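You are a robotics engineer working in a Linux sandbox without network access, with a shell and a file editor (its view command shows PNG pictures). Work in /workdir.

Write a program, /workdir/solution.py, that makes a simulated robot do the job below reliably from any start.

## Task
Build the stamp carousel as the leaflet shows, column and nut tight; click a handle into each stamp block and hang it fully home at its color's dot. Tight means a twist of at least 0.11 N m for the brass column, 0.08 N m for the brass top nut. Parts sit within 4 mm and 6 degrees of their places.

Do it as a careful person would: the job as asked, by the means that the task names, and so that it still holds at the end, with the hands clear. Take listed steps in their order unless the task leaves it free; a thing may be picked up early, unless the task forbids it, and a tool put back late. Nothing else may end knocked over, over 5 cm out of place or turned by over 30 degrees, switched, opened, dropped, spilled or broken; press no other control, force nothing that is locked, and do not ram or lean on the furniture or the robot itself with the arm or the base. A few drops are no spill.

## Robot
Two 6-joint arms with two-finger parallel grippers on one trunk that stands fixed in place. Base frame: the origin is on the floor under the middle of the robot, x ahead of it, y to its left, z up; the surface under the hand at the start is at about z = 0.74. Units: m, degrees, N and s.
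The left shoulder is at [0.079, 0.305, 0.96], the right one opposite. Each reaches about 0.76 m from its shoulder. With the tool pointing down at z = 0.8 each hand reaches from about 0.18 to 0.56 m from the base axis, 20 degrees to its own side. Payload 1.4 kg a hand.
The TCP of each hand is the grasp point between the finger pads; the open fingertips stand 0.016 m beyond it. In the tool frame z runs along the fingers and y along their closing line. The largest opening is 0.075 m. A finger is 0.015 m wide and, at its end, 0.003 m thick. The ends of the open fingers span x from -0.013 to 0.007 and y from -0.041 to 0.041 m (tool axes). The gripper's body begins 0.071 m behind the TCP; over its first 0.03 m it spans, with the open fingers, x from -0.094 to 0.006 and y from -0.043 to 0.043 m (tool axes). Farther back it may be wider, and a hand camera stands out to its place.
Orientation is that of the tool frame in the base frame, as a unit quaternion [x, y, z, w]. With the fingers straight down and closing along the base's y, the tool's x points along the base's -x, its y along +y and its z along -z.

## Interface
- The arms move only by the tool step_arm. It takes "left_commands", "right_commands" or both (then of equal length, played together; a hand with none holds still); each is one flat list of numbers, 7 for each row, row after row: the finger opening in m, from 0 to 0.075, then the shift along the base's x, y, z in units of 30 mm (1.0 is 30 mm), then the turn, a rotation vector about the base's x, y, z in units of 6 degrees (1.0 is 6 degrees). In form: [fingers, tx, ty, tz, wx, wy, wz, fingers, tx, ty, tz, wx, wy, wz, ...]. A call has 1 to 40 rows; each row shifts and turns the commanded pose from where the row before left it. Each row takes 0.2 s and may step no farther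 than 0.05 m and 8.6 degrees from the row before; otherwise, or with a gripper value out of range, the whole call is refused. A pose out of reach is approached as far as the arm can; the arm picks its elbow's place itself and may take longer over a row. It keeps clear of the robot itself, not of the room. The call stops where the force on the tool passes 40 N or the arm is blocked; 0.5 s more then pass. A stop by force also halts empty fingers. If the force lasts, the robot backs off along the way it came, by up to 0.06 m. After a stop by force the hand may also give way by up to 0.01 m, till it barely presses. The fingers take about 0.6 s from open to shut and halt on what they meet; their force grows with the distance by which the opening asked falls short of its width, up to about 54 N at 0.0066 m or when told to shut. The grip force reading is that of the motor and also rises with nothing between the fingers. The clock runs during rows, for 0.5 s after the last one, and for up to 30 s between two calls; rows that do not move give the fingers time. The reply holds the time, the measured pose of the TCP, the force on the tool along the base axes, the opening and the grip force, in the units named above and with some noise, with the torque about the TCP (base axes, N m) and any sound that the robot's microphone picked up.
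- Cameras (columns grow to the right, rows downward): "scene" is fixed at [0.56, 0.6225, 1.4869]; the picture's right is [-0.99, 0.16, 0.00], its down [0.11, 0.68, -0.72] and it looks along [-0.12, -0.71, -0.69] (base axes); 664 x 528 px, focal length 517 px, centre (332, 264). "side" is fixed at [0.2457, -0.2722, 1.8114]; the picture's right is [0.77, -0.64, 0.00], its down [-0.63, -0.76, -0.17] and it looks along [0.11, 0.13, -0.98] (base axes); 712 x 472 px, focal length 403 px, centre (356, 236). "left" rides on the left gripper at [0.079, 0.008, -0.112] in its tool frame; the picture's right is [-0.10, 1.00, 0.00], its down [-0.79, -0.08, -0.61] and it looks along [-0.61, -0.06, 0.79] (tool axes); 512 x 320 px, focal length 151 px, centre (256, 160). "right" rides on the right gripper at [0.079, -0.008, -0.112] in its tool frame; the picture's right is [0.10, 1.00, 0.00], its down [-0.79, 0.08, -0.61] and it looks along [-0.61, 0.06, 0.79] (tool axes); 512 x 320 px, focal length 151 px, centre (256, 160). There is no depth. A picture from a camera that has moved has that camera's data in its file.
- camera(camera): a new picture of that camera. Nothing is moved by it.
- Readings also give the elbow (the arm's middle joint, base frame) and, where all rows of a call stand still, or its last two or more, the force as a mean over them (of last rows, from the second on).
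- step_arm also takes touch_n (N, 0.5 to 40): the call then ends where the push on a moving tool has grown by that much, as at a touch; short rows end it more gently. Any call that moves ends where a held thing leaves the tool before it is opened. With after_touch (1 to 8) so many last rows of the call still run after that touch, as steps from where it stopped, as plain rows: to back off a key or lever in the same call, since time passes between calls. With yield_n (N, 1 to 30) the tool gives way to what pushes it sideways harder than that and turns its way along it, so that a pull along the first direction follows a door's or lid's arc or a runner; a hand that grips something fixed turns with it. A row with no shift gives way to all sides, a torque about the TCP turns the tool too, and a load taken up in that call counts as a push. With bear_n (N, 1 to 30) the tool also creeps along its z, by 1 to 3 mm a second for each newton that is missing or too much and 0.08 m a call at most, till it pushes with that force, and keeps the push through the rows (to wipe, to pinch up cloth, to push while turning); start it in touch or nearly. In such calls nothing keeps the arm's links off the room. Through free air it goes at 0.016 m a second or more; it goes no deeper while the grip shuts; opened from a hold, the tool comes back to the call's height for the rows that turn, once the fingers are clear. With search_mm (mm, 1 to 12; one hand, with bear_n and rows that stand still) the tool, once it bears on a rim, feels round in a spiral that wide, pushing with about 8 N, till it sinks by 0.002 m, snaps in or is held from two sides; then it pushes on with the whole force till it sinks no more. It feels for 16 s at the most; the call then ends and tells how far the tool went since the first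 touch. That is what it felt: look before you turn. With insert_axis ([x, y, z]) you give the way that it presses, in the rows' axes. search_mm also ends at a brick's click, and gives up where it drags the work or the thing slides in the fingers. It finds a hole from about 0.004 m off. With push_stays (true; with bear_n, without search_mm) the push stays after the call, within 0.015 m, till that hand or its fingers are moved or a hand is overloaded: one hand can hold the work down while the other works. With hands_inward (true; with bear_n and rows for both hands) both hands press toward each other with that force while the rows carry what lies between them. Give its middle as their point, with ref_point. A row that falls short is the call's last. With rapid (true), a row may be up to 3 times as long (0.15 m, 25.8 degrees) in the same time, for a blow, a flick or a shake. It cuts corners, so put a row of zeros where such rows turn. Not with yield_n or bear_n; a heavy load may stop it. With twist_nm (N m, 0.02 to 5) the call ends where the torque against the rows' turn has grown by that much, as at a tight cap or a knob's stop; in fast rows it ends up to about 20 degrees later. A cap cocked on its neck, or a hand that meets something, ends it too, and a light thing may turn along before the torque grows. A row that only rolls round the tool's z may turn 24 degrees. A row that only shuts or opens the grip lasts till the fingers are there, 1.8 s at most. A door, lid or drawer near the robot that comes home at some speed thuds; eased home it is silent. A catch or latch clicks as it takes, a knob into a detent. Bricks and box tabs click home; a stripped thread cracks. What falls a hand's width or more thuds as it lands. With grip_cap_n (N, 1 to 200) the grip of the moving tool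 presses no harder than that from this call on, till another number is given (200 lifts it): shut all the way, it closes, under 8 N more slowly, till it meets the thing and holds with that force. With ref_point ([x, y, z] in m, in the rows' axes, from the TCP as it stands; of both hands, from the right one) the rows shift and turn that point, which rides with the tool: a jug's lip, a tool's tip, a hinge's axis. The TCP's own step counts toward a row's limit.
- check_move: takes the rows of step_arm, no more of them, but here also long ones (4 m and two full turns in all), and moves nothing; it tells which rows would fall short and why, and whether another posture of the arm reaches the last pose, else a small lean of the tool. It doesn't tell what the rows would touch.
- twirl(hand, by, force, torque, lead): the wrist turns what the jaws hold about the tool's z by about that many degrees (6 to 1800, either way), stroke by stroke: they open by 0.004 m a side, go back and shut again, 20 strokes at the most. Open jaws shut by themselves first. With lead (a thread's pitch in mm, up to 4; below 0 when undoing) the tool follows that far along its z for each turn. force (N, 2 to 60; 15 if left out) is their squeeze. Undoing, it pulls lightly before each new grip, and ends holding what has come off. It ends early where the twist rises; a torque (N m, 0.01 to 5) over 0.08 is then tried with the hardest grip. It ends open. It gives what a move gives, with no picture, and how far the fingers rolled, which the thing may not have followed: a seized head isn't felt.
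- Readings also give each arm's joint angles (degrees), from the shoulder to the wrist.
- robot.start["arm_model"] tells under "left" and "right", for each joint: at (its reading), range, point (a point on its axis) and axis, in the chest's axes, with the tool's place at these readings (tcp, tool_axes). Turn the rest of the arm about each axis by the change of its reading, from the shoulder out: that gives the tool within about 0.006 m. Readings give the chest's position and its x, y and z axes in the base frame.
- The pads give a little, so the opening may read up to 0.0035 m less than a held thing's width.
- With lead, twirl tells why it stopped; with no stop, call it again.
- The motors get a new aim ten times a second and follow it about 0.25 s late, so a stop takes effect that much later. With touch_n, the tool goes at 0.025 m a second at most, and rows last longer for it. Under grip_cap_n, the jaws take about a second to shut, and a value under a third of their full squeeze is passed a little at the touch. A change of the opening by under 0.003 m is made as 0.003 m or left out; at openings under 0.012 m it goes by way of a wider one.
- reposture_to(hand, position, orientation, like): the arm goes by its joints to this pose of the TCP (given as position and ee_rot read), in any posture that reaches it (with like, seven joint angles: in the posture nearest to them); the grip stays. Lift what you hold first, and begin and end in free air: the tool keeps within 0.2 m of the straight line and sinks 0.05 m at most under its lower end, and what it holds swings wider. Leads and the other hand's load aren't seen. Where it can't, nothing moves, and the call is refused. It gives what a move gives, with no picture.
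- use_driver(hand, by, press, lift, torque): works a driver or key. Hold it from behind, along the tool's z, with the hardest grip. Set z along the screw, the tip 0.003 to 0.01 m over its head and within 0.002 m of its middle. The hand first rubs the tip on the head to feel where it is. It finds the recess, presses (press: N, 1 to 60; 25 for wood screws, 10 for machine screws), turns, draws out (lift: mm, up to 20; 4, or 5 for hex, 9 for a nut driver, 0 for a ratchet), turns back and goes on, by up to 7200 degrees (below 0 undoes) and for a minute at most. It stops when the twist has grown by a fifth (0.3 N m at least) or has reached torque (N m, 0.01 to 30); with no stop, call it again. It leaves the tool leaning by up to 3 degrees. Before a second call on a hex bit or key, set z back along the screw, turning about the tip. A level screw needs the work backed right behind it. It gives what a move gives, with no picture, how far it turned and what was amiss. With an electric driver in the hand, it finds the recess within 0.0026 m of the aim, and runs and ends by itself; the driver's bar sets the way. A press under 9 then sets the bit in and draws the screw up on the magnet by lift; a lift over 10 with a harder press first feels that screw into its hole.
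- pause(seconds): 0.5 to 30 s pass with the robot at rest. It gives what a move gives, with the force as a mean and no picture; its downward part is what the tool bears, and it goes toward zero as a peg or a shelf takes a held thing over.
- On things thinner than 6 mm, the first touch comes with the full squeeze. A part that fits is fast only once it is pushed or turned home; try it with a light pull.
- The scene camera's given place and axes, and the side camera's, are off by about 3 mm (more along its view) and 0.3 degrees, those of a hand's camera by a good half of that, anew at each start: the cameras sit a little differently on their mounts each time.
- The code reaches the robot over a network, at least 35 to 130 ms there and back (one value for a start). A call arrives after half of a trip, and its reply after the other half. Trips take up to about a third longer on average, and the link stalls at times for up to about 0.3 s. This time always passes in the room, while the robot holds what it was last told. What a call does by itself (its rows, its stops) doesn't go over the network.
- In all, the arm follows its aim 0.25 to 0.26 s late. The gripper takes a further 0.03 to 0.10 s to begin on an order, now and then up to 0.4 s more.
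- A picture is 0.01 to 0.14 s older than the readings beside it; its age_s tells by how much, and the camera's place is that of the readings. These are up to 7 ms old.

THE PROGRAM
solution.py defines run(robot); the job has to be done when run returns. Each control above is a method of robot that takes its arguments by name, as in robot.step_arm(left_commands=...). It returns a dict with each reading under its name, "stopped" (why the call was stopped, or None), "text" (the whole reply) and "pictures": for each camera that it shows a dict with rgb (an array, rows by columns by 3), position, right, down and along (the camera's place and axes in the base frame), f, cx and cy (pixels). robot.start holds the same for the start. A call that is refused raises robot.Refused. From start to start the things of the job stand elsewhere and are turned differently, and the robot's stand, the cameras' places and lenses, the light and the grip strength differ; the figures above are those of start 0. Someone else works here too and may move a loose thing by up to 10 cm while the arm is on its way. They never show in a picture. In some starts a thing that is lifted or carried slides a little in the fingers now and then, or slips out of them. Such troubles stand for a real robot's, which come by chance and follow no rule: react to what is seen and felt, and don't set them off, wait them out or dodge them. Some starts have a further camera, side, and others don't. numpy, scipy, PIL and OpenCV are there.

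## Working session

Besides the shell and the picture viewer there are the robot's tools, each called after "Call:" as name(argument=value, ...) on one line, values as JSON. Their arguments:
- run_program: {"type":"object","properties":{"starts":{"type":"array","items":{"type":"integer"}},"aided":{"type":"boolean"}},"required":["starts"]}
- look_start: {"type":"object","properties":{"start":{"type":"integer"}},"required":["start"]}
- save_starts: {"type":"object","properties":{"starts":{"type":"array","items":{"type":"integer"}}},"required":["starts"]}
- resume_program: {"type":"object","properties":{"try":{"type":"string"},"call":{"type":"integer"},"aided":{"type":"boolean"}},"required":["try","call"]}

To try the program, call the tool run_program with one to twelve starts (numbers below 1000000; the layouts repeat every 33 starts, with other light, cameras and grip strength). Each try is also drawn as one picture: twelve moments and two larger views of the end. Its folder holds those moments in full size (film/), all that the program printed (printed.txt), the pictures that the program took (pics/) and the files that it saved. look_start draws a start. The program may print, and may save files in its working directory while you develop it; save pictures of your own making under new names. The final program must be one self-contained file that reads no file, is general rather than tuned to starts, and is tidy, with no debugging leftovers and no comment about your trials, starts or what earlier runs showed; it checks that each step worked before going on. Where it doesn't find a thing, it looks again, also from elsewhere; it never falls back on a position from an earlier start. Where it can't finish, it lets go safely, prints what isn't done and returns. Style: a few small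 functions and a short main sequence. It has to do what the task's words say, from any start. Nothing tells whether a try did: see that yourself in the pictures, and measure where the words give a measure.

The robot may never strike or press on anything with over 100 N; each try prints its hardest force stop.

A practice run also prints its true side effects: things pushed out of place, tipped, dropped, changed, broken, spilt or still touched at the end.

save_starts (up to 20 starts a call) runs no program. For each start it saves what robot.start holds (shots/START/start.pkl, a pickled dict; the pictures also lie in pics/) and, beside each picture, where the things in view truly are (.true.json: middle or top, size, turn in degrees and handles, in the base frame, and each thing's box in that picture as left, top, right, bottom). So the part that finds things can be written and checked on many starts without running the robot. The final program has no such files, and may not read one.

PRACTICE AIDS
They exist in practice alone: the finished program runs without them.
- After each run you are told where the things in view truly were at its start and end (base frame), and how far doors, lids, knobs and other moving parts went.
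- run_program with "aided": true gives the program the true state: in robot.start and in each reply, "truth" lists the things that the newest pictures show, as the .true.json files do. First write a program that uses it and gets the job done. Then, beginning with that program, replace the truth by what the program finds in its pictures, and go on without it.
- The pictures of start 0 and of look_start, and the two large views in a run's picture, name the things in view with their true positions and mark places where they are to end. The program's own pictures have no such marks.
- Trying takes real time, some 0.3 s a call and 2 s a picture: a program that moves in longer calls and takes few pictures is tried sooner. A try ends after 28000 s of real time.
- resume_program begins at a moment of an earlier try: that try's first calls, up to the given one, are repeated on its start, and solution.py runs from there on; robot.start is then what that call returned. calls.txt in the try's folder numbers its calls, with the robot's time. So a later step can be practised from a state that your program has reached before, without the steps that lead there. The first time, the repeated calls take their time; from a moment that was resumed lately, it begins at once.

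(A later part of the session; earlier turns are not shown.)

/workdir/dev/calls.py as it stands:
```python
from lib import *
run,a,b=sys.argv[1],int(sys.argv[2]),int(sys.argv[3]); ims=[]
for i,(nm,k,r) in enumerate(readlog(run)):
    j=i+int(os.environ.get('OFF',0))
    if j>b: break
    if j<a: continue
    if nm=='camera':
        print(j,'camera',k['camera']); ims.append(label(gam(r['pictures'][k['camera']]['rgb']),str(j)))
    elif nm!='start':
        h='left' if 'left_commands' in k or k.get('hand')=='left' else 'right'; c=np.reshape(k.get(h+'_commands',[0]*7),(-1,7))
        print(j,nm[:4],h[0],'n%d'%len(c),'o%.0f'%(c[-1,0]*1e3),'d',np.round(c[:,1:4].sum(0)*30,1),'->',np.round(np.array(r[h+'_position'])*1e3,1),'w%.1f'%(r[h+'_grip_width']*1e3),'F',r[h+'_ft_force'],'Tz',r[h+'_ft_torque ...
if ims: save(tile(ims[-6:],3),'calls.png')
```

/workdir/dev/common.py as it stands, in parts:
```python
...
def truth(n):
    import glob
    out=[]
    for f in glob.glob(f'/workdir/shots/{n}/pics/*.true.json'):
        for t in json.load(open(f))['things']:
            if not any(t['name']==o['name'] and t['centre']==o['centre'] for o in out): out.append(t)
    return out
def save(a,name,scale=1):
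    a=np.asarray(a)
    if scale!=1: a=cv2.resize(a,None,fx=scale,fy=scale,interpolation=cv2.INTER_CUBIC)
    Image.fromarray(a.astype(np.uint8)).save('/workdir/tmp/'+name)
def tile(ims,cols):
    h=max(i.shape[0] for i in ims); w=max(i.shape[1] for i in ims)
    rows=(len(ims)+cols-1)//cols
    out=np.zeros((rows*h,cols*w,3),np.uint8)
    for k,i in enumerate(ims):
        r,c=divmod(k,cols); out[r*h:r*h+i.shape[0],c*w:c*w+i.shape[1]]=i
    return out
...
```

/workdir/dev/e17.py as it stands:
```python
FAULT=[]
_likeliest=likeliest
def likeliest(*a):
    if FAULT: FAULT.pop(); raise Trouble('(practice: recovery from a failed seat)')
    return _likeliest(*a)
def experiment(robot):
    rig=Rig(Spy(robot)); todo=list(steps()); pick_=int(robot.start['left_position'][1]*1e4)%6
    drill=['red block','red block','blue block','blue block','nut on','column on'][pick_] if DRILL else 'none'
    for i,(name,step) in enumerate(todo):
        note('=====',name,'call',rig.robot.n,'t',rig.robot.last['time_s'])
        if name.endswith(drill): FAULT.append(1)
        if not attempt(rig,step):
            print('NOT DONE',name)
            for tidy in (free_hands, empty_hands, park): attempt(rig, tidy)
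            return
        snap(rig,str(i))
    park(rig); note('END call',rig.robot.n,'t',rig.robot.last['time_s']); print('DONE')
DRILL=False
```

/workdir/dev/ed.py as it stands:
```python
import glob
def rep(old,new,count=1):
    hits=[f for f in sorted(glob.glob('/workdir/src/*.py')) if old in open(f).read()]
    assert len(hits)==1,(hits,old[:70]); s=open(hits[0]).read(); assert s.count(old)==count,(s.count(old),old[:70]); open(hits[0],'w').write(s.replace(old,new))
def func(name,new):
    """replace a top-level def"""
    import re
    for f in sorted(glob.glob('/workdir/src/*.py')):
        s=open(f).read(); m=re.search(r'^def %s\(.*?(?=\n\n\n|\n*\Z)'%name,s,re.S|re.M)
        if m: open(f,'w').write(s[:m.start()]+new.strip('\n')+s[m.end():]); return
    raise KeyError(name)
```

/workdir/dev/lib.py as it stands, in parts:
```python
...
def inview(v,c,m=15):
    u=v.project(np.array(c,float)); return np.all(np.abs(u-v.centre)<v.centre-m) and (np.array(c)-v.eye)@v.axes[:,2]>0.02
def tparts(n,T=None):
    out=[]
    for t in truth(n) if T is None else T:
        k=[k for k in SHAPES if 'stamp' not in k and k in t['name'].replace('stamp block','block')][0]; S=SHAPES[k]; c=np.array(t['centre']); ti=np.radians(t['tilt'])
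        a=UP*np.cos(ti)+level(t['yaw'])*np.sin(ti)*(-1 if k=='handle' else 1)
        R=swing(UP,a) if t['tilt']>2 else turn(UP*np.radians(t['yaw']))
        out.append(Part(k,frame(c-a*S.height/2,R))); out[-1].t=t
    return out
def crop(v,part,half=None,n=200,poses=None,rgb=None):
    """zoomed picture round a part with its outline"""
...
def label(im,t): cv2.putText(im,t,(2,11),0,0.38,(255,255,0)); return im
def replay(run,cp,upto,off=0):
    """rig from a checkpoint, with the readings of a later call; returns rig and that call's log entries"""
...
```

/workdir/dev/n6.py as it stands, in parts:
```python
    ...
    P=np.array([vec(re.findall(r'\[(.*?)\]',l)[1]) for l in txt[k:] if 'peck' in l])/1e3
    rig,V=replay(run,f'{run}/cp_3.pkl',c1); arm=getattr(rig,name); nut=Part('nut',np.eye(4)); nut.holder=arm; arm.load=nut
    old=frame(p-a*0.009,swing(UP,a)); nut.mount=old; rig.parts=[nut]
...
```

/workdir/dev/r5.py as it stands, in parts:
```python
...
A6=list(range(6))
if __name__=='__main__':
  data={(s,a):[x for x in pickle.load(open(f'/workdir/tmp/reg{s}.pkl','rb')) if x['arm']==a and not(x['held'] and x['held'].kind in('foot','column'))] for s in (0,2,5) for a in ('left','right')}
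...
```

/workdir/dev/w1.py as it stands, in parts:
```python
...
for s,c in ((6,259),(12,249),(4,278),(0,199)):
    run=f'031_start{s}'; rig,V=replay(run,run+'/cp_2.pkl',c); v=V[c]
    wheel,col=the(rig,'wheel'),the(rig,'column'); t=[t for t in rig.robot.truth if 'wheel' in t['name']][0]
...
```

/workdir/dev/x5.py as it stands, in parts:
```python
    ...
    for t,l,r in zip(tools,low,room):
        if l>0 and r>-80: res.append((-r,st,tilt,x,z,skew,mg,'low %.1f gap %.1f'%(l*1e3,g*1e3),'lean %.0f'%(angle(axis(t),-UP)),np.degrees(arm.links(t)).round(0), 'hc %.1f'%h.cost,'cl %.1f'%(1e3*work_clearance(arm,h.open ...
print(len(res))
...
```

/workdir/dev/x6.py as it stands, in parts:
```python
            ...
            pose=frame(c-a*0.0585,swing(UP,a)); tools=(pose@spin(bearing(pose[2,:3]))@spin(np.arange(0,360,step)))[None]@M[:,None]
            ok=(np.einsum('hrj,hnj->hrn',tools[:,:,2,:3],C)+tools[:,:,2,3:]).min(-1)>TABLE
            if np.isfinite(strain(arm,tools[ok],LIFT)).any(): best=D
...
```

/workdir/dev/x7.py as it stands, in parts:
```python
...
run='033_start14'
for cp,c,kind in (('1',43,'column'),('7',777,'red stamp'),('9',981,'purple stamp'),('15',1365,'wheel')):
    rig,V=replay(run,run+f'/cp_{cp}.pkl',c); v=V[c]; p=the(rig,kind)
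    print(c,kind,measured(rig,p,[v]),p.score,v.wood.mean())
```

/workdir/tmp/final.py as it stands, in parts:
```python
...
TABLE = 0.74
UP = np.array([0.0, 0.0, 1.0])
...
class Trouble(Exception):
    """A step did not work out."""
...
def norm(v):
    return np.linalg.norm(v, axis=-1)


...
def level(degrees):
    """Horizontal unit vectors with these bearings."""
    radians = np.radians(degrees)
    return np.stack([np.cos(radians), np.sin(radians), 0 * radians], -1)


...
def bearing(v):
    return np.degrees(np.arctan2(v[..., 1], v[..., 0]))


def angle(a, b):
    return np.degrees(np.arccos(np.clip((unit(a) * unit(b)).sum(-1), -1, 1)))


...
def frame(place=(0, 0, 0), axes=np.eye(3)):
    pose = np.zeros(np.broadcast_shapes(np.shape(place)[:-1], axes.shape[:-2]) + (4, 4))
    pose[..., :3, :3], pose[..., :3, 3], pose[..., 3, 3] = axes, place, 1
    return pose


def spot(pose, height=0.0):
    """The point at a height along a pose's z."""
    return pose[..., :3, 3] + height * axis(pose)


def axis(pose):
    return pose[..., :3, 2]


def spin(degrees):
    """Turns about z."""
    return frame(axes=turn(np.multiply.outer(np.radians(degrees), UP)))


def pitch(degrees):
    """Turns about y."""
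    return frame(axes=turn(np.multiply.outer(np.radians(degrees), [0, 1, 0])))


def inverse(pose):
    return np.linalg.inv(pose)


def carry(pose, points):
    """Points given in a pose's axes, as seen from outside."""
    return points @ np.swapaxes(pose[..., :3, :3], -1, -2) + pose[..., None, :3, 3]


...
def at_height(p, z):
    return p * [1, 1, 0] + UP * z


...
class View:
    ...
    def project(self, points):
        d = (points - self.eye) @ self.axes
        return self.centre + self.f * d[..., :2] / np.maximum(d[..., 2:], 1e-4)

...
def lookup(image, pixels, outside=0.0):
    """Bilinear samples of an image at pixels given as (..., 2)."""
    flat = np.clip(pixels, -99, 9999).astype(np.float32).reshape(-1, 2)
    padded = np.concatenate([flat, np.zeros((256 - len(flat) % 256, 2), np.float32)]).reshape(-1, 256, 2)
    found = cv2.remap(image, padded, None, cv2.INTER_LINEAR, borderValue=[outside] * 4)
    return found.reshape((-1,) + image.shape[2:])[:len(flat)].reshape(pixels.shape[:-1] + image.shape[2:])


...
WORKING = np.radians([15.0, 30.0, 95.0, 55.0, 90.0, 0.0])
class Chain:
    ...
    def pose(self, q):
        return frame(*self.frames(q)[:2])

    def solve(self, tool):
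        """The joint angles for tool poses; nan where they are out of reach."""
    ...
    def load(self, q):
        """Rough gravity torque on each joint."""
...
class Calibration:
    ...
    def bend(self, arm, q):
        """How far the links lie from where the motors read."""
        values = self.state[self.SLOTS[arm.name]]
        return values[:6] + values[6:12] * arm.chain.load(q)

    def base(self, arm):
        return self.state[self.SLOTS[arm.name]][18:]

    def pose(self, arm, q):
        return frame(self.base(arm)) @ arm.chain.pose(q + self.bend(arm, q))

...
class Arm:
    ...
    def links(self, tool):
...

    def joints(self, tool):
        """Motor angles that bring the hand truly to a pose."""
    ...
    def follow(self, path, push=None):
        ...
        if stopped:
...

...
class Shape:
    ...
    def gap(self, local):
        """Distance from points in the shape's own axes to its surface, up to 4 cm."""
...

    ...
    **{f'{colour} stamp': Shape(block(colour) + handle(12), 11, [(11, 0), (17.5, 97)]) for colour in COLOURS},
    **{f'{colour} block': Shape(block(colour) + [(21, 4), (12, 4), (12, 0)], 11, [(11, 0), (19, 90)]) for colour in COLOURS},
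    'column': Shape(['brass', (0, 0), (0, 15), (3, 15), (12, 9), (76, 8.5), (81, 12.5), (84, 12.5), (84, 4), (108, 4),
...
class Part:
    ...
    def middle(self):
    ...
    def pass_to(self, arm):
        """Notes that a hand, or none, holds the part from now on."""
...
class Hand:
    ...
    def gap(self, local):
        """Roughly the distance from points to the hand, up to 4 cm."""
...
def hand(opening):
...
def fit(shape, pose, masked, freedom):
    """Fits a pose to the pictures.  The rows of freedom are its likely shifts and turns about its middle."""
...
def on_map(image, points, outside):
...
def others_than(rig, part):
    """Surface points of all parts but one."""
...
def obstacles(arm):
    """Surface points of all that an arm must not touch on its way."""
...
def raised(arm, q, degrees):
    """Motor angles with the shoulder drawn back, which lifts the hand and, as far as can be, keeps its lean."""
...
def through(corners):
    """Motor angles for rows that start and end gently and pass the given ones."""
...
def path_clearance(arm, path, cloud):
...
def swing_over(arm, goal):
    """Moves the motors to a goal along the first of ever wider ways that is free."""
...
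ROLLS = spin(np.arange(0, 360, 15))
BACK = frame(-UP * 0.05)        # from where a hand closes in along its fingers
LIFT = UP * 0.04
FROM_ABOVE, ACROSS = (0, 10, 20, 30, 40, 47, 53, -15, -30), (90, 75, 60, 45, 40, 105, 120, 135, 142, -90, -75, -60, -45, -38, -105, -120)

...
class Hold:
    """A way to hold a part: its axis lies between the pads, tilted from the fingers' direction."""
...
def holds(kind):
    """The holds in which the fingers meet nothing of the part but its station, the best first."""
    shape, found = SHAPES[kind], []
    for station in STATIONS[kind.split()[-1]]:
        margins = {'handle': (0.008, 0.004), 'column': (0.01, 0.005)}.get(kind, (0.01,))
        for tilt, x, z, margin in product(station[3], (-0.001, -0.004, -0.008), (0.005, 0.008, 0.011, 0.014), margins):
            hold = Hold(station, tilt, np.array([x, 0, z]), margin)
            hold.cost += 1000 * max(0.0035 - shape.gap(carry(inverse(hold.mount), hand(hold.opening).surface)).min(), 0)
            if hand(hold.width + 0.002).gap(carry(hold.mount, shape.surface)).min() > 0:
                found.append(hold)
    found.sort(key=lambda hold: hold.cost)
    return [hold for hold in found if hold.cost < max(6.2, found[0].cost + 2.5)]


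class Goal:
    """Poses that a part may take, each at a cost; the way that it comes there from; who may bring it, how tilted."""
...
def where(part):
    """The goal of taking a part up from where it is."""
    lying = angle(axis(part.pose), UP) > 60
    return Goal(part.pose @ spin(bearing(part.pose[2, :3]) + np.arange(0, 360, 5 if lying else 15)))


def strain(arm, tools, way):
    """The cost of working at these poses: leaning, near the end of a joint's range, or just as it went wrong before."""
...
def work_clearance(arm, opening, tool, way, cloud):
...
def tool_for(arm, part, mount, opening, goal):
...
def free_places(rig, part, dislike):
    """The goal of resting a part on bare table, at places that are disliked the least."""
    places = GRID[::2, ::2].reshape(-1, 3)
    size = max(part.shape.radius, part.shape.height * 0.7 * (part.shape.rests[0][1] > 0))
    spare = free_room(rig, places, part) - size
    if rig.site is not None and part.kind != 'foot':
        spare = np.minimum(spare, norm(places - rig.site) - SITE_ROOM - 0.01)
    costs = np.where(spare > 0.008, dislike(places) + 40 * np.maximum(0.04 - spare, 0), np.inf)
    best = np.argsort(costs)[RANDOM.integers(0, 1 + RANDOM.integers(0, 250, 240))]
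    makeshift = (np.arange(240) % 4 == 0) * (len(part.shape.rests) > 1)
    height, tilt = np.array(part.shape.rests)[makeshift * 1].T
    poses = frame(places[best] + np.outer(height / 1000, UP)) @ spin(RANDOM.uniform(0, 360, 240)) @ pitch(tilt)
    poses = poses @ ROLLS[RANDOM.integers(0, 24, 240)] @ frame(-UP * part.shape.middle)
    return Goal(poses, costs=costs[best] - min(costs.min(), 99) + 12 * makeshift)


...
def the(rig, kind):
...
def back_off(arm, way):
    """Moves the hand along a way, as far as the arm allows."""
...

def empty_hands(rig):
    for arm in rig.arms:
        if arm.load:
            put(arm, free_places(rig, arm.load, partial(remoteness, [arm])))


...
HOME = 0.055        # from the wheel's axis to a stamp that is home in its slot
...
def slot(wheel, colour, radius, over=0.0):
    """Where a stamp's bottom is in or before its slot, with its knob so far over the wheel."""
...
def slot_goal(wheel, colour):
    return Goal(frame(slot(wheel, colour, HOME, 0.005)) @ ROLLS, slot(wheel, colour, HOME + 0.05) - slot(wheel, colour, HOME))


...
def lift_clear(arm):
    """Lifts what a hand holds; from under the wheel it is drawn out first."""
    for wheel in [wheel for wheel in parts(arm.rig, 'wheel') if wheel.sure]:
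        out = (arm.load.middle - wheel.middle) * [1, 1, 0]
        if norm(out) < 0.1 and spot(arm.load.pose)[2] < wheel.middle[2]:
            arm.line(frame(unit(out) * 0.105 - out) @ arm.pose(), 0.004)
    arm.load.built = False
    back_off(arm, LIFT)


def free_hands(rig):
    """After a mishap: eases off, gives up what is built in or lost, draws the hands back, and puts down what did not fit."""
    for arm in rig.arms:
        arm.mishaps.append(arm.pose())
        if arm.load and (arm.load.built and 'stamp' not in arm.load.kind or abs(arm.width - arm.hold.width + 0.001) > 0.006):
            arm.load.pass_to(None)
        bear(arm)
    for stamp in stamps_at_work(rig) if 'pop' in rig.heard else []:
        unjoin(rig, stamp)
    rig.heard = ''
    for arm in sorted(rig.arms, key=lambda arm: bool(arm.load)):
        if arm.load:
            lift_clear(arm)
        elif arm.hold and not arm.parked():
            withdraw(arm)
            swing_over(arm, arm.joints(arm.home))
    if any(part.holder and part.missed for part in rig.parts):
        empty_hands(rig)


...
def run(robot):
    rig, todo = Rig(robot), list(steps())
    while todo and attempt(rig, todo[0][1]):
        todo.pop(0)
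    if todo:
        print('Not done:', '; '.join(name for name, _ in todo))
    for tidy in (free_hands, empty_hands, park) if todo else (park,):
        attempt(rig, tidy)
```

View /workdir/tmp/calls.png

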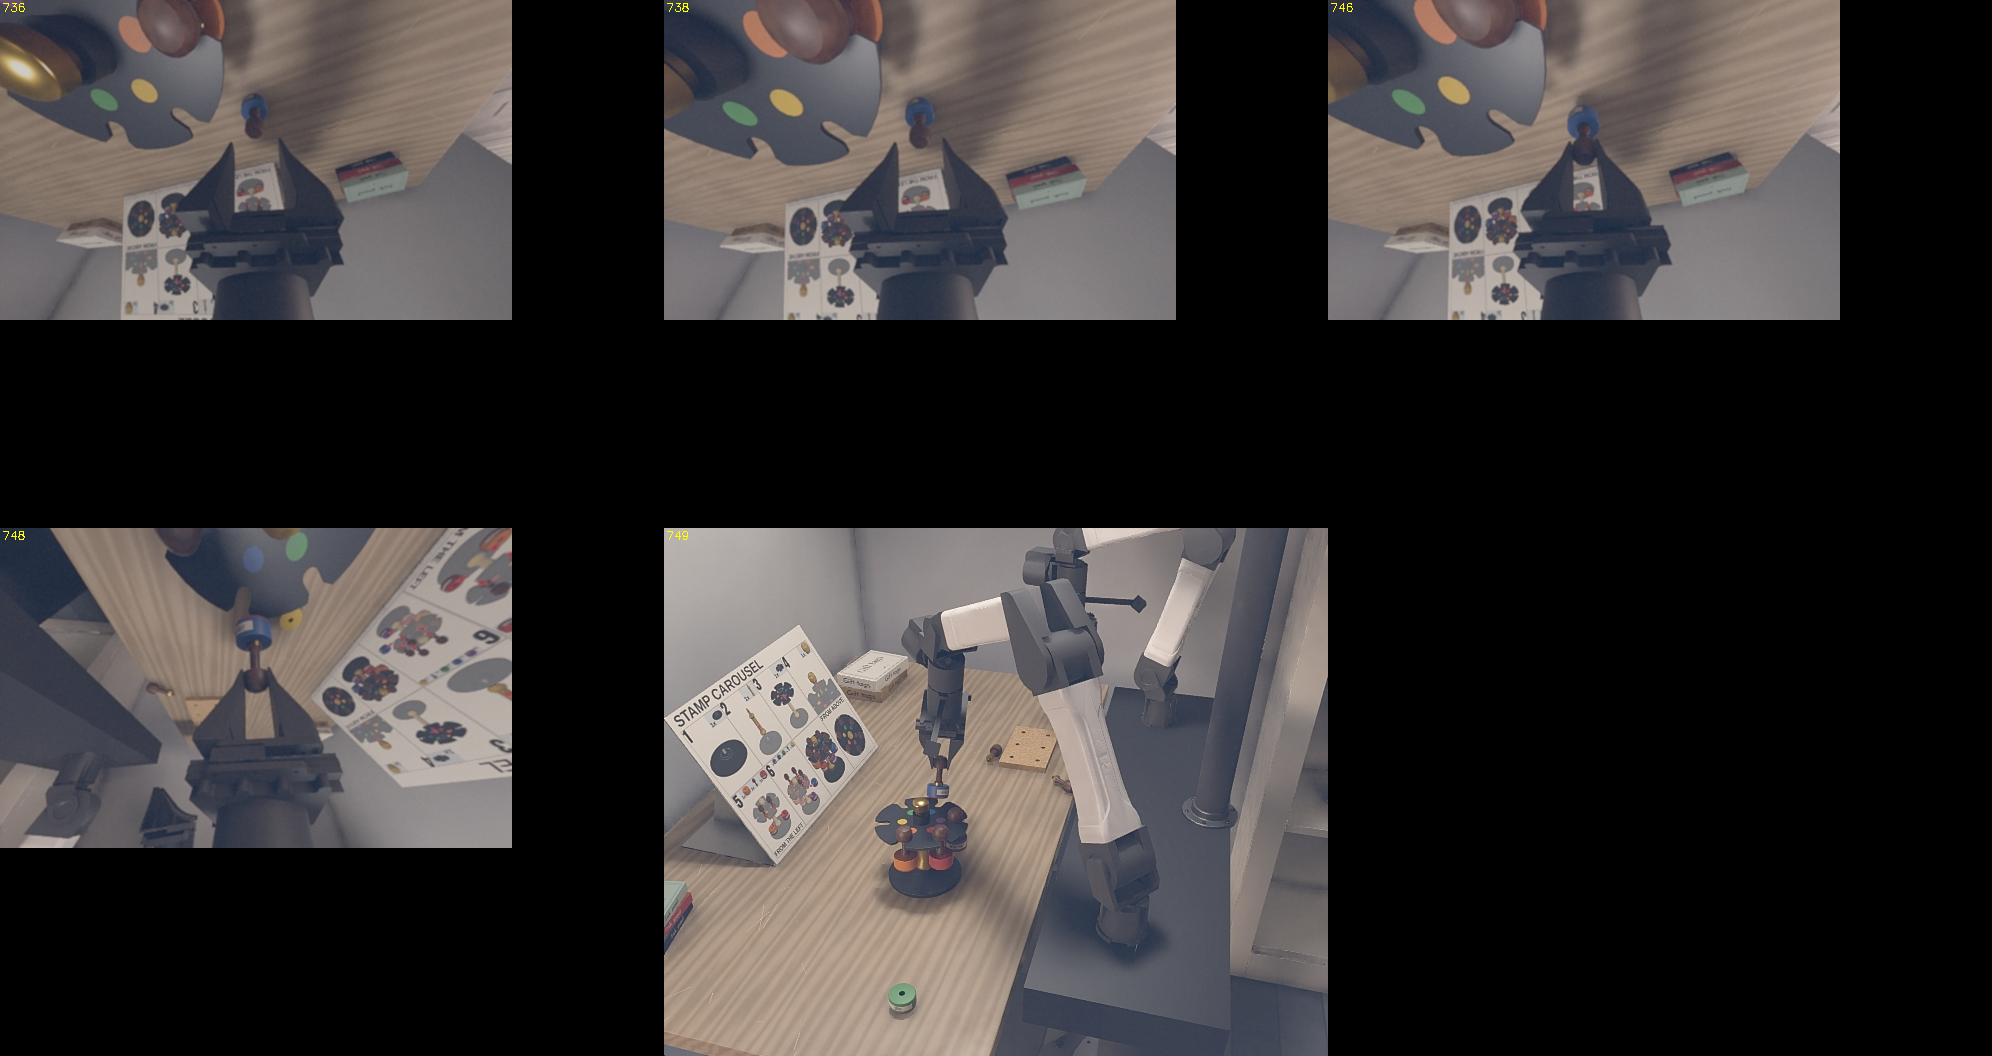

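```bash
cd /workdir/runs && sed -n '/hang the blue/,$p' 034_start25/notes.txt | grep -v "meas .* \(block\)\|meas handle" | cut -c1-190 | head -24; sed -n '/put the wheel/,$p' 034_start29/notes.txt | grep -v "meas .* \(block\)\|meas handle" | cut -c1-190 | head -22; cat ../dev/w7.py; cd ../dev; python calls.py 034_start29 150 175 | head -40
```

```text
===== hang the blue stamp call 914 t 1582.9
  #914 t=1583 route blue stamp cost 4.2 L s59 tilt20 at[-4.0 11.0] o45 c2.3 (10.3s)
#914 t=1583 pick L blue stamp
  #916 meas blue stamp sc 0.49 d[-1.5 -1.2 -1.0] r0.2 at [339.1 223.8 739.0] true-[1.1 -1.2 -0.5] tilt 0.1/0 
  #918 meas blue stamp sc 0.51 d[-0.6 0.6 -0.3] r0.3 at [338.4 224.5 738.7] true-[0.5 -0.6 -0.8] tilt 0.3/0 
  #923 meas blue stamp sc 0.48 d[2.0 -1.7 -1.0] r0.3 in hand [-4.8 -0.3 11.1] a[-0.35  0.   -0.94] true-[2.1 -2.2 -2.6] tilt 0.2/0 
TROUBLE the left hand finds no free way
#924 t=1615 survey 
TROUBLE the left hand finds no free way
#945 t=1661 survey 
TROUBLE the left hand finds no free way
#966 t=1703 survey 
TROUBLE the left hand finds no free way
#987 t=1747 survey 
TROUBLE the left hand finds no free way
#1008 t=1788 survey 
TROUBLE the left hand finds no free way
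#1029 t=1828 survey 
TROUBLE the left hand finds no free way
#1050 t=1866 survey 
TROUBLE the left hand finds no free way
#1071 t=1906 put L
  #1073 meas blue stamp sc 0.50 d[-1.5 0.2 -0.5] r2.8 in hand [-5.7 0.3 12.0] a[-0.39 -0.   -0.92] true-[-0.0 1.5 -2.2] tilt 2.8/1 
  #1078 meas blue stamp sc 0.54 d[-1.5 -0.3 -0.2] r0.2 at [427.8 467.8 739.8] true-[-1.2 0.8 0.3] tilt 0.2/0 
===== put the wheel on call 193 t 444.9
  #193 t=445 route wheel cost 30.0  (0.3s)
  #193 t=445 route wheel cost 30.0  (0.1s)
  #193 t=445 route wheel cost 30.0  (0.1s)
  #193 t=445 route wheel cost 30.0  (0.1s)
TROUBLE no hand can take the wheel where it belongs
#196 t=454 survey 
  #215 meas wheel sc 0.57 d[-0.3 -0.1 0.1] r0.4 at [732.3 -501.0 740.0] true-[3.4 -7.2 -0.0] tilt 1.5/0 
  #215 meas nut sc 0.68 d[0.5 -0.8 -0.1] r0.2 at [549.7 -545.5 740.2] true-[3.7 -6.5 0.2] tilt 0.1/0 
  #215 t=487 route wheel cost 30.0  (0.0s)
  #215 t=487 route wheel cost 30.0  (0.1s)
  #215 t=487 route wheel cost 30.0  (0.1s)
  #215 t=487 route wheel cost 30.0  (0.1s)
TROUBLE no hand can take the wheel where it belongs
#215 t=487 survey 
  #234 meas wheel sc 0.68 d[0.2 0.6 0.1] r0.5 at [732.5 -500.3 740.1] true-[3.7 -6.6 0.1] tilt 1.7/0 
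  #234 meas nut sc 0.77 d[-0.5 0.6 0.1] r0.4 at [549.2 -544.9 740.2] true-[3.2 -5.9 0.2] tilt 0.1/0 
  #234 t=549 route wheel cost 30.0  (0.1s)
  #234 t=549 route wheel cost 30.0  (0.1s)
  #234 t=549 route wheel cost 30.0  (0.1s)
  #234 t=549 route wheel cost 30.0  (0.1s)
TROUBLE no hand can take the wheel where it belongs
import sys; ns=sys.argv[1:]; sys.argv=sys.argv[:1]
src=open('/workdir/dev/fake.py').read(); head,tail=src.split("for n in map(int,sys.argv[1:]):")
exec(head)
_sw=swing_over
def swing_over(arm,goal):
    try: _sw(arm,goal)
    except Trouble as e:
        if 'free way' in str(e):
            cloud=obstacles(arm); path=through([arm.q,raised(arm,arm.q,13),raised(arm,goal,13),goal]); tools=np.array([arm.pose(q) for q in path]); o=arm.other
            print('FREEWAY',arm.name,arm.load and arm.load.kind,'from',spot(arm.pose()),np.degrees(arm.q).round(0),'to',spot(arm.pose(goal)),np.degrees(goal).round(0),'other',spot(o.pose()),o.load, [f.name for f in traceback.extract_stack()[-6:-1]])
            H=hand(max(arm.opening,arm.width)); mm0=lambda v:np.round(v*1e3).astype(int)
            print(' all ',mm0(path_clearance(arm,path,cloud))); print(' body',mm0(body_gap(tools)+0.025)); print(' tabl',mm0(clearance(arm.rig,H,tools,cloud[:0]))); print(' part',mm0(clearance(arm.rig,H,tools,others_than(arm.rig,arm.load))),flush=True)
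            os._exit(0)
        raise
sys.argv+=ns
exec("for n in map(int,sys.argv[1:]):"+tail)
150 step l n30 o0 d [1.9 4.7 4. ] -> [429.6 137.3 857.9] w24.6 F [1.0, -0.8, 0.6] Tz 0.03 t331 
151 step l n1 o50 d [0. 0. 0.] -> [429.5 137.2 857.9] w49.5 F [0.8, -0.2, 1.0] Tz 0.05 t332 
152 step l n31 o50 d [-2.5 -9.1  1.5] -> [427.1 129.9 858.9] w49.5 F [4.1, -0.4, -0.7] Tz -0.01 t339 
153 step l n2 o50 d [ 2.3  3.9 -1.2] -> [428.7 132.7 857.7] w49.5 F [1.0, -1.7, -0.4] Tz -0.01 t340 
154 step l n2 o50 d [-0.2 -3.   0.9] -> [429.  131.1 858.1] w49.5 F [2.5, -0.8, 0.2] Tz -0.02 t341 
155 step l n1 o0 d [0. 0. 0.] -> [428.6 131.1 857.8] w25.1 F [0.8, -0.8, 0.9] Tz -0.04 t343 
156 step l n5 o0 d [-0.1  2.3 -4.6] -> [427.6 132.1 857. ] w25.1 F [-1.2, 0.0, 0.3] Tz 0.0 t344 
157 step l n30 o0 d [2.2 5.2 5. ] -> [429.7 137.3 855.7] w24.9 F [1.0, -0.3, -1.3] Tz 0.01 t351 
158 step l n1 o50 d [0. 0. 0.] -> [429.8 137.3 856. ] w49.9 F [1.6, -1.1, -0.6] Tz -0.02 t352 
159 step l n31 o50 d [-2.8 -9.2  1.7] -> [429.7 128.6 860.2] w49.9 F [1.2, -0.5, 0.0] Tz 0.03 t359 
160 step l n2 o50 d [-0.   5.7 -2.9] -> [428.2 132.5 857.7] w49.9 F [1.9, -0.4, 0.1] Tz 0.01 t360 
161 step l n2 o50 d [-0.2 -2.7  0.8] -> [427.8 130.4 857.8] w49.9 F [-0.2, -1.3, -0.5] Tz -0.04 t361 
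162 step l n1 o0 d [0. 0. 0.] -> [428.8 131.  858.1] w25.1 F [0.8, -0.6, 0.0] Tz -0.01 t362 
163 step l n5 o0 d [-1.1  0.5 -5.4] -> [427.6 131.8 857. ] w25.1 F [-1.8, 0.9, 0.3] Tz 0.04 t364 
164 step l n30 o0 d [2.4 6.1 4. ] -> [429.2 136.4 855.8] w25.1 F [1.7, -0.4, -0.7] Tz 0.01 t371 
165 step l n1 o50 d [0. 0. 0.] -> [430.  137.5 856.1] w49.9 F [1.7, -0.3, -0.3] Tz 0.01 t372 
166 step l n31 o50 d [-3.  -9.4  1.6] -> [426.9 129.  858.5] w49.9 F [1.5, 0.3, -0.2] Tz -0.02 t379 
167 step l n2 o50 d [ 3.   5.7 -1.9] -> [428.8 131.8 856.7] w49.9 F [1.3, -0.5, -0.4] Tz -0.04 t380 
168 step l n1 o0 d [0. 0. 0.] -> [428.9 131.8 856.7] w24.6 F [1.5, -0.6, -0.5] Tz -0.01 t381 
169 step l n5 o0 d [-1.3 -1.7 -4.4] -> [428.1 132.1 855.7] w24.6 F [-4.0, 0.5, 1.3] Tz 0.06 t382 
170 step l n30 o0 d [2.  6.  4.5] -> [429.4 137.5 854.7] w24.6 F [-1.9, 1.1, -0.7] Tz 0.05 t389 
171 step l n1 o50 d [0. 0. 0.] -> [429.4 136.7 856.1] w49.5 F [0.2, -0.5, 0.4] Tz 0.03 t390 
172 step l n31 o50 d [-2.4 -8.6  1.5] -> [429.3 129.9 857.8] w49.5 F [1.7, -0.8, 0.2] Tz -0.02 t397 
173 step l n2 o50 d [-0.5  2.5 -2. ] -> [428.5 132.7 855.8] w49.5 F [2.0, -0.9, -0.9] Tz 0.0 t398 
174 step l n2 o50 d [-0.2 -2.1  0.6] -> [428.2 131.  856.1] w49.5 F [2.0, -0.6, 0.4] Tz 0.02 t399 
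175 step l n1 o0 d [0. 0. 0.] -> [428.3 131.1 856.1] w25.1 F [1.7, -0.1, 0.1] Tz -0.04 t401 
```

```bash
cd /workdir/dev && cat > x8.py <<'E'
from lib import *
run='034_start29'
rig,V=replay(run,run+'/cp_2.pkl',194); w=the(rig,'wheel'); arm=rig.right
print(spot(w.pose),norm((spot(w.pose)-arm.chain.root)[:2]),arm.chain.root,np.degrees(rig.calibration.bend(arm,WORKING)),rig.calibration.base(arm))
print(sorted({(h.tilt,round(h.cost,1)) for h in holds('wheel')}))
res=[]
for tilt,x,z,st in product((40,47,50,53,56,60,64),(.002,-.001,-.004,-.008),(.008,.011,.014,.017),((8,22,26),(14,22,26))):
    h=Hold(st,tilt,np.array([x,0,z]),0.01)
    g=w.shape.gap(carry(inverse(h.mount),hand(h.opening).surface)).min()
    tools=w.pose@spin(np.arange(0,360,5))@inverse(h.mount); low=carry(tools, hand(h.opening).corners)[..., 2].min(-1)-TABLE
    room=np.min([arm.room(p) for p in (tools,tools@BACK,frame(LIFT)@tools)],0); i=room.argmax()
    if g>0.001 and low[i]>0 and room[i]>-80: res.append((-room[i],st,tilt,x,z,'low %.1f gap %.1f'%(low[i]*1e3,g*1e3),np.degrees(arm.links(tools[i])).round(0),np.degrees(arm.chain.solve(tools[i])).round(0)[2],'hc %.1f'%h.cost,'cl %.1f'%(1e3*work_clearance(arm,h.opening,tools[i],LIFT,others_than(rig,w)))))
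for r in sorted(res,key=lambda r:r[0])[:16]: print('%.1f'%-r[0],*r[1:])
for kind in ('foot','wheel','nut','red block','red stamp'):
    H=holds(kind); M=inverse(np.array([h.mount for h in H])); C=np.array([hand(h.opening).corners for h in H]); best=0
    for D in np.arange(0.58,0.75,0.005):
        tools=(frame(at_height(arm.chain.root+level(0)*D,TABLE))@ROLLS)[None]@M[:,None]
        ok=(np.einsum('hrj,hnj->hrn',tools[:,:,2,:3],C)+tools[:,:,2,3:]).min(-1)>TABLE
        if np.isfinite(strain(arm,tools[ok],LIFT)).any(): best=D
    print(kind,best)
far=[]
for n in range(33):
    for p in tparts(n,[t for t in truth(n) if 'rack' not in t['name']]):
        d=min(norm((p.middle-a.chain.root)[:2]) for a in rig.arms)
        if d>0.6: far.append('%d %s %.3f'%(n,p.kind.split()[0],d))
print(far)
E
python x8.py
```

```text
[ 0.733 -0.501  0.74 ] 0.7020142642809387 [ 0.06 -0.3   0.96] [ 0.581  0.25  -0.726 -3.875  1.476  1.454] [-0.018 -0.005  0.002]
[(-30, np.float64(2.6)), (-30, np.float64(3.9)), (-30, np.float64(4.1)), (-30, np.float64(4.2)), (-30, np.float64(4.7)), (-30, np.float64(6.2)), (-15, np.float64(2.6)), (-15, np.float64(3.4)), (-15, np.float64(3.9)), (-15, np.float64(4.2)), (-15, np.float64(4.7)), (-15, np.float64(5.1)), (-15, np.float64(5.3)), (0, np.float64(2.6)), (0, np.float64(2.7)), (0, np.float64(3.2)), (0, np.float64(3.4)), (0, np.float64(3.5)), (0, np.float64(3.9)), (0, np.float64(4.3)), (10, np.float64(2.9)), (10, np.float64(3.6)), (10, np.float64(3.9)), (10, np.float64(4.6)), (10, np.float64(4.8)), (10, np.float64(5.5)), (20, np.float64(3.1)), (20, np.float64(3.8)), (20, np.float64(3.9)), (20, np.float64(5.3)), (20, np.float64(5.5)), (30, np.float64(3.3)), (30, np.float64(3.8)), (30, np.float64(4.5)), (30, np.float64(5.4)), (30, np.float64(5.7)), (30, np.float64(5.9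)), (40, np.float64(3.5)), (40, np.float64(3.8)), (40, np.float64(4.1)), (40, np.float64(4.8)), (40, np.float64(5.7)), (47, np.float64(3.5)), (47, np.float64(3.8)), (47, np.float64(4.5)), (47, np.float64(4.8)), (47, np.float64(5.5)), (53, np.float64(3.4)), (53, np.float64(3.8)), (53, np.float64(4.7)), (53, np.float64(5.2)), (53, np.float64(6.1))]
4.7 (14, 22, 26) 56 -0.008 0.017 low 0.1 gap 3.8 [-16.  83.  34.   8.  91.   1.] 49.0 hc 6.3 cl 0.3
3.5 (14, 22, 26) 56 -0.004 0.017 low 3.4 gap 7.1 [-16.  84.  31.  10.  91.   1.] 47.0 hc 6.3 cl 4.9
3.4 (8, 22, 26) 56 -0.004 0.017 low 0.4 gap 4.1 [-16.  85.  31.  10.  91.   1.] 47.0 hc 5.8 cl 1.0
2.4 (14, 22, 26) 56 -0.001 0.017 low 5.9 gap 9.6 [-16.  85.  28.  11.  91.   1.] 46.0 hc 6.3 cl 4.9
2.4 (8, 22, 26) 56 -0.001 0.017 low 2.9 gap 6.6 [-16.  86.  28.  11.  91.   1.] 46.0 hc 5.8 cl 4.9
1.7 (14, 22, 26) 56 -0.004 0.014 low 1.7 gap 5.4 [-16.  87.  26.  12.  91.   1.] 45.0 hc 3.5 cl 4.2
1.1 (8, 22, 26) 56 0.002 0.017 low 5.3 gap 9.1 [-16.  87.  25.  13.  91.   1.] 44.0 hc 5.9 cl 4.9
1.0 (14, 22, 26) 56 0.002 0.017 low 8.3 gap 10.0 [-16.  87.  25.  13.  91.   1.] 44.0 hc 6.3 cl 5.0
0.2 (14, 22, 26) 56 -0.001 0.014 low 4.2 gap 7.9 [-16.  88.  22.  14.  91.   1.] 44.0 hc 3.6 cl 4.9
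0.1 (8, 22, 26) 56 -0.001 0.014 low 1.2 gap 4.9 [-16.  89.  22.  14.  91.   1.] 44.0 hc 3.7 cl 2.9
foot 0.6900000000000001
wheel 0.6900000000000001
nut 0.6900000000000001
red block 0.6900000000000001
red stamp 0.7150000000000001
['2 red 0.634', '2 yellow 0.649', '3 wheel 0.623', '3 red 0.625', '3 yellow 0.629', '3 purple 0.624', '3 column 0.645', '6 wheel 0.685', '6 red 0.652', '8 red 0.601', '11 red 0.648', '11 purple 0.611', '12 foot 0.612', '12 red 0.690', '12 purple 0.683', '13 wheel 0.638', '14 wheel 0.664', '14 column 0.612', '15 foot 0.610', '15 wheel 0.653', '15 red 0.645', '15 handle 0.604', '16 column 0.632', '17 purple 0.606', '17 column 0.612', '19 purple 0.632', '21 wheel 0.629', '21 yellow 0.606', '21 purple 0.621', '21 column 0.684', '22 column 0.637', '23 red 0.616', '23 purple 0.701', '26 wheel 0.605', '26 yellow 0.606', '27 wheel 0.639', '27 nut 0.618', '29 wheel 0.697', '29 red 0.651', '29 yellow 0.700', '32 wheel 0.694', '32 red 0.612', '32 purple 0.646', '32 column 0.644']
```

```bash
cd /workdir/dev && cat > x9.py <<'E'
from lib import *
mm0=lambda v:np.round(v*1e3).astype(int)
def note(*a): pass
def setup(run,cp,c,at,tilt):
    rig,V=replay(run,run+f'/cp_{cp}.pkl',c); st=the(rig,'blue stamp'); arm=rig.left
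    h=[h for h in holds('blue stamp') if h.tilt==tilt and h.height>0.05][0]; arm.hold=h; arm.opening=0; st.pass_to(arm); st.mount=h.mount
    return rig,arm,st
if __name__=='__main__':
  for run,cp,c,tilt in (('034_start25','11',923,20),('034_start30','11',746,10)):
    rig,arm,st=setup(run,cp,c,None,tilt); wheel=the(rig,'wheel'); goal=slot_goal(wheel,'blue')
    tool=tool_for(arm,st,st.mount,arm.hold.opening,goal); g=arm.joints(frame(goal.way)@tool); cloud=obstacles(arm)
    print(run,'from',spot(arm.pose()),np.degrees(arm.q).round(0),'to',spot(arm.pose(g)),np.degrees(g).round(0),'wheel',wheel.middle,'ends',mm0(path_clearance(arm,[arm.q,g],cloud)))
    def fol(path):
        T=np.array([arm.pose(q) for q in path]); print(' path gaps',mm0(path_clearance(arm,path,cloud))); print(' z',mm0(spot(T)[:,2])); print(' r',mm0(norm((spot(T@st.mount)-wheel.middle)[:,:2])))
    arm.follow=fol; t=time.process_time()
    try: swing_over(arm,g)
    except Trouble as e: print(e); fol(through([arm.q,raised(arm,arm.q,22),raised(arm,g,22),g]))
    print(time.process_time()-t)
E
python x9.py
```

```text
034_start25 from [0.332 0.227 0.842] [ 14.  -2. 139.  19.  83. -15.] to [0.506 0.062 0.866] [29. 42. 71. 41. 88. -1.] wheel [0.437 0.134 0.848] ends [34 19]
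the left hand finds no free way
 path gaps [38 40 40 40 40 40 40 40 40 40 40 40 40 40 40 40 40 40 35  8  0 16 19]
 z [ 846  855  867  882  896  909  925  940  953  965  976  986  995 1002 1008 1012 1016  987  954  920  894  875  866]
 r [137 142 151 163 177 191 172 153 133 114  94  75  57  39  25  22  32  47  66  83  95 102 105]
3.2086234260000004
034_start30 from [0.515 0.193 0.843] [14. 49. 64. 56. 90. -4.] to [0.384 0.035 0.867] [ 41.  36.  82.  53.  84. -36.] wheel [0.403 0.134 0.848] ends [22 15]
 path gaps [24 30 32 40 40 40 40 40 40 40 40 40 40 40 40 33 -3 11 15]
 z [ 853  872  901  939  976 1010 1044 1076 1107 1136 1164 1148 1102 1052 1000  946  906  880  867]
 r [130 129 127 120 115 113 109 103  97  91  86  71  56  53  62  77  91 100 105]
1.8999615470000002
```

```bash
cd /workdir/dev && cat > x10.py <<'E'
from lib import *
run='034_start18'; rig,V=replay(run,run+'/cp_3.pkl',385); ims=[]
nut=the(rig,'nut')
for c,pose in [(c,frame([.4145,-.463,.74])) for c in (204,208)]+[(c,frame([.254,.027,.74])) for c in (222,225,228)]+[(c,frame([.2107,.0045,.764])@pitch(180)) for c in V if c>236]:
    nut.pose=pose; v=V[c]
    if inview(v,nut.middle) and lookup(v.clear,v.project(nut.middle[None]))[0]>0.5 and (norm(v.eye-nut.middle)<0.27 or c<256): ims.append(label(crop(v,nut,n=180,poses=[(frame([9,9,9]),(0,0,0))]),str(c)))
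save(tile(ims[:24],8),'n1.png')
E
python x10.py
```

```text
(no output)
```

View /workdir/tmp/n1.png

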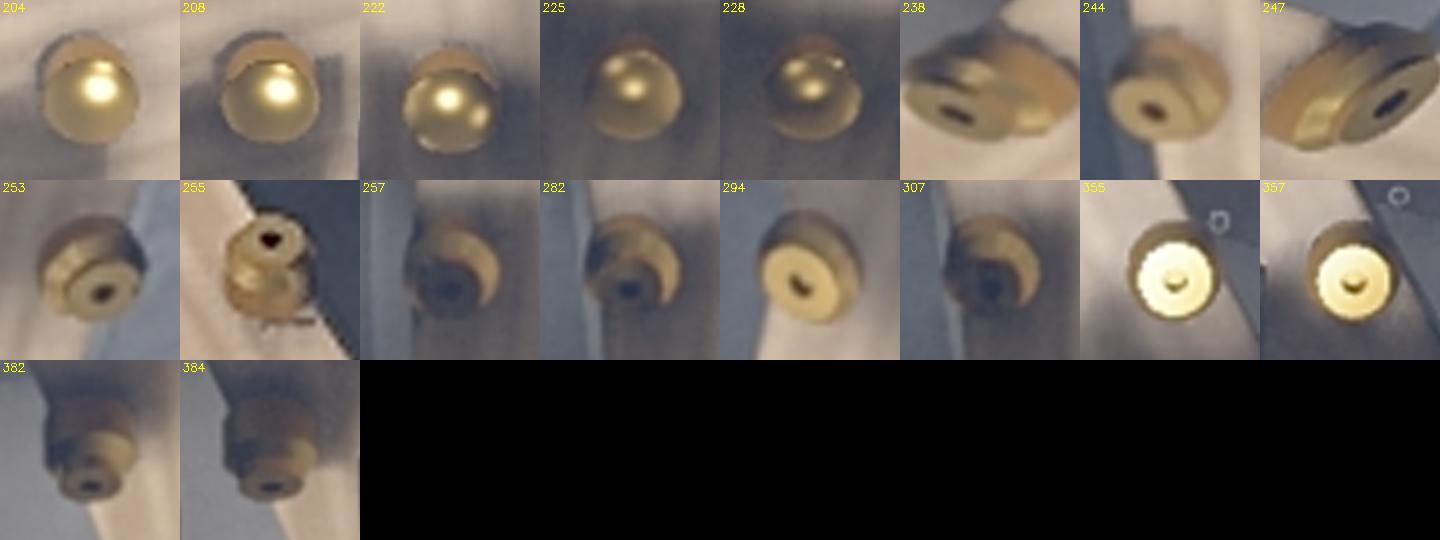

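```bash
cd /workdir && cp -r src old/src_run034 && python - <<'E'
import sys; sys.path.insert(0,'/workdir/dev')
from ed import *
func('swing_over','''def stand_offs(arm, q):
    """These motor angles, and others from which the hand gets to them straight down or along its fingers."""
    backs = [back for far in (0.06, 0.12) for back in (frame(UP * far) @ arm.pose(q), arm.pose(q) @ frame(-UP * far))]
    return list(enumerate([q] + [arm.joints(back) for back in backs if arm.room(back) > 0]))


def swing_over(arm, goal):
    """Moves the motors to a goal along the first of ever wider ways that is free."""
    cloud, best = obstacles(arm), (-1.0, None)
    wanted = np.clip(0.8 * path_clearance(arm, [arm.q, goal], cloud).min(), 0.001, 0.025)
    ends = sorted(product(stand_offs(arm, arm.q), stand_offs(arm, goal)), key=lambda pair: pair[0][0] + pair[1][0])
    for ((_, start), (_, end)), (first, second) in product(ends, sorted(product((0, 6, 13, 22, 32), repeat=2), key=sum)):
        path = through([arm.q, start, raised(arm, start, first), raised(arm, end, second), end, goal])
        checks = np.vstack([path, (path[1:] + path[:-1]) / 2])
        apart = np.minimum(np.abs(checks - arm.q).max(1), np.abs(checks - goal).max(1))
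        spare = (path_clearance(arm, checks, cloud) - np.interp(np.degrees(apart), [2, 9], [wanted, 0.028])).min()
        best = max(best, (spare, path), key=lambda entry: entry[0])
        if spare > 0:
            break
    if best[0] < -0.02:
        raise Trouble(f'the {arm.name} hand finds no free way')
    arm.follow(best[1])''')
rep("slot(wheel, colour, HOME + 0.05) - slot(wheel, colour, HOME))","slot(wheel, colour, HOME + 0.06) - slot(wheel, colour, HOME))")
rep('''    """After a mishap: eases off, gives up what is built in or lost, draws the hands back, and puts down what did not fit."""''',
    '''    """After a mishap: eases off, gives up what is built in or lost, draws the hands back, and puts the rest down."""''')
rep('''    if any(part.holder and part.missed for part in rig.parts):
        empty_hands(rig)''','''    empty_hands(rig)''')
rep('''    arm.load.built = False
    back_off(arm, LIFT)''','''    arm.load.built, arm.load.missed = False, True
    back_off(arm, LIFT)''')
rep("for tidy in (free_hands, empty_hands, park) if todo","for tidy in (free_hands, park) if todo")
rep("FROM_ABOVE, ACROSS = (0, 10, 20, 30, 40, 47, 53, -15, -30), (90,","FROM_ABOVE = (0, 10, 20, 30, 40, 47, 53, 56, -15, -30)\nACROSS = (90,")
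rep("(0.005, 0.008, 0.011, 0.014), margins):","(0.005, 0.008, 0.011, 0.014, 0.017), margins):")
rep('''    lying = angle(axis(part.pose), UP) > 60
    return Goal(part.pose @ spin(bearing(part.pose[2, :3]) + np.arange(0, 360, 5 if lying else 15)))''',
'''    awkward = angle(axis(part.pose), UP) > 60 or norm(part.middle[:2]) > 0.6
    return Goal(part.pose @ spin(bearing(part.pose[2, :3]) + np.arange(0, 360, 5 if awkward else 15)))''')
rep('''    costs = np.where(spare > 0.008, dislike(places) + 40 * np.maximum(0.04 - spare, 0), np.inf)
''','''    brink = 60 * np.maximum(0.11 - on_map(rig.table.edge, places, 0.0), 0)
    costs = np.where(spare > 0.008, dislike(places) + brink + 40 * np.maximum(0.04 - spare, 0), np.inf)
''')
rep("11, [(11, 0), (19, 90)]) for","11, [(11, 0), (19, 90), (10, 180)]) for")
E
sed -i 's/(free_hands, empty_hands, park)/(free_hands, park)/' dev/e17.py
cd dev; python x9.py; cat > x8.py <<'E'
from lib import *
run='034_start29'
rig,V=replay(run,run+'/cp_2.pkl',194); arm=rig.right
for kind in ('foot','wheel','nut','red block','red stamp','handle'):
    H=holds(kind); M=inverse(np.array([h.mount for h in H])); C=np.array([hand(h.opening).corners for h in H]); best=0
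    for D in np.arange(0.58,0.75,0.005):
        tools=(frame(at_height(arm.chain.root+level(0)*D,TABLE))@ROLLS)[None]@M[:,None]
        ok=(np.einsum('hrj,hnj->hrn',tools[:,:,2,:3],C)+tools[:,:,2,3:]).min(-1)>TABLE
        s=np.full(ok.shape,np.inf); s[ok]=strain(arm,tools[ok],LIFT)
        if np.isfinite(s).any(): best=D; h=H[s.min(1).argmin()]
    print(kind,len(H),'%.3f'%best,h.tilt,spot(h.mount,h.height),'%.1f'%h.cost)
E
python x8.py
```

```text
034_start25 from [0.332 0.227 0.842] [ 14.  -2. 139.  19.  83. -15.] to [0.513 0.055 0.866] [29. 45. 67. 43. 88. -1.] wheel [0.437 0.134 0.848] ends [34 29]
 path gaps [38 40 40 40 40 40 40 40 40 40 40 40 40 40 40 40 40 40 35 32 39 38 28 22 22 26 29]
 z [ 849  863  884  912  940  961  973  984  994 1002 1009 1013 1016 1017 1015 1012 1006  999  989  978  965  950  934  910  888  873  866]
 r [136 138 143 153 167 184 204 225 211 190 168 146 122  99  75  51  28   8  22  44  66  87 107 116 117 116 115]
26.807205396
034_start30 from [0.515 0.193 0.843] [14. 49. 64. 56. 90. -4.] to [0.381 0.016 0.867] [ 40.  38.  79.  65. 100.  98.] wheel [0.403 0.134 0.848] ends [22 21]
 path gaps [25 29 35 33 40 40 40 40 40 37 34 32 35 40 40 40 40 40 40 29 25 27 21]
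 z [851 866 889 923 960 994 998 996 993 991 988 986 983 980 977 974 971 968 943 911 889 874 867]
 r [131 131 131 124 110  98  78  58  40  25  21  31  45  60  74  88 100 112 121 123 120 117 115]
7.658665895000002
foot 28 0.690 53 [-0.001  0.     0.014] 7.2
wheel 96 0.700 56 [-0.001  0.     0.017] 5.8
nut 364 0.695 53 [-0.004  0.     0.017] 6.0
red block 362 0.695 53 [-0.004  0.     0.017] 5.7
red stamp 556 0.715 60 [-0.004  0.     0.017] 6.0
handle 958 0.715 60 [-0.008  0.     0.014] 4.4
```

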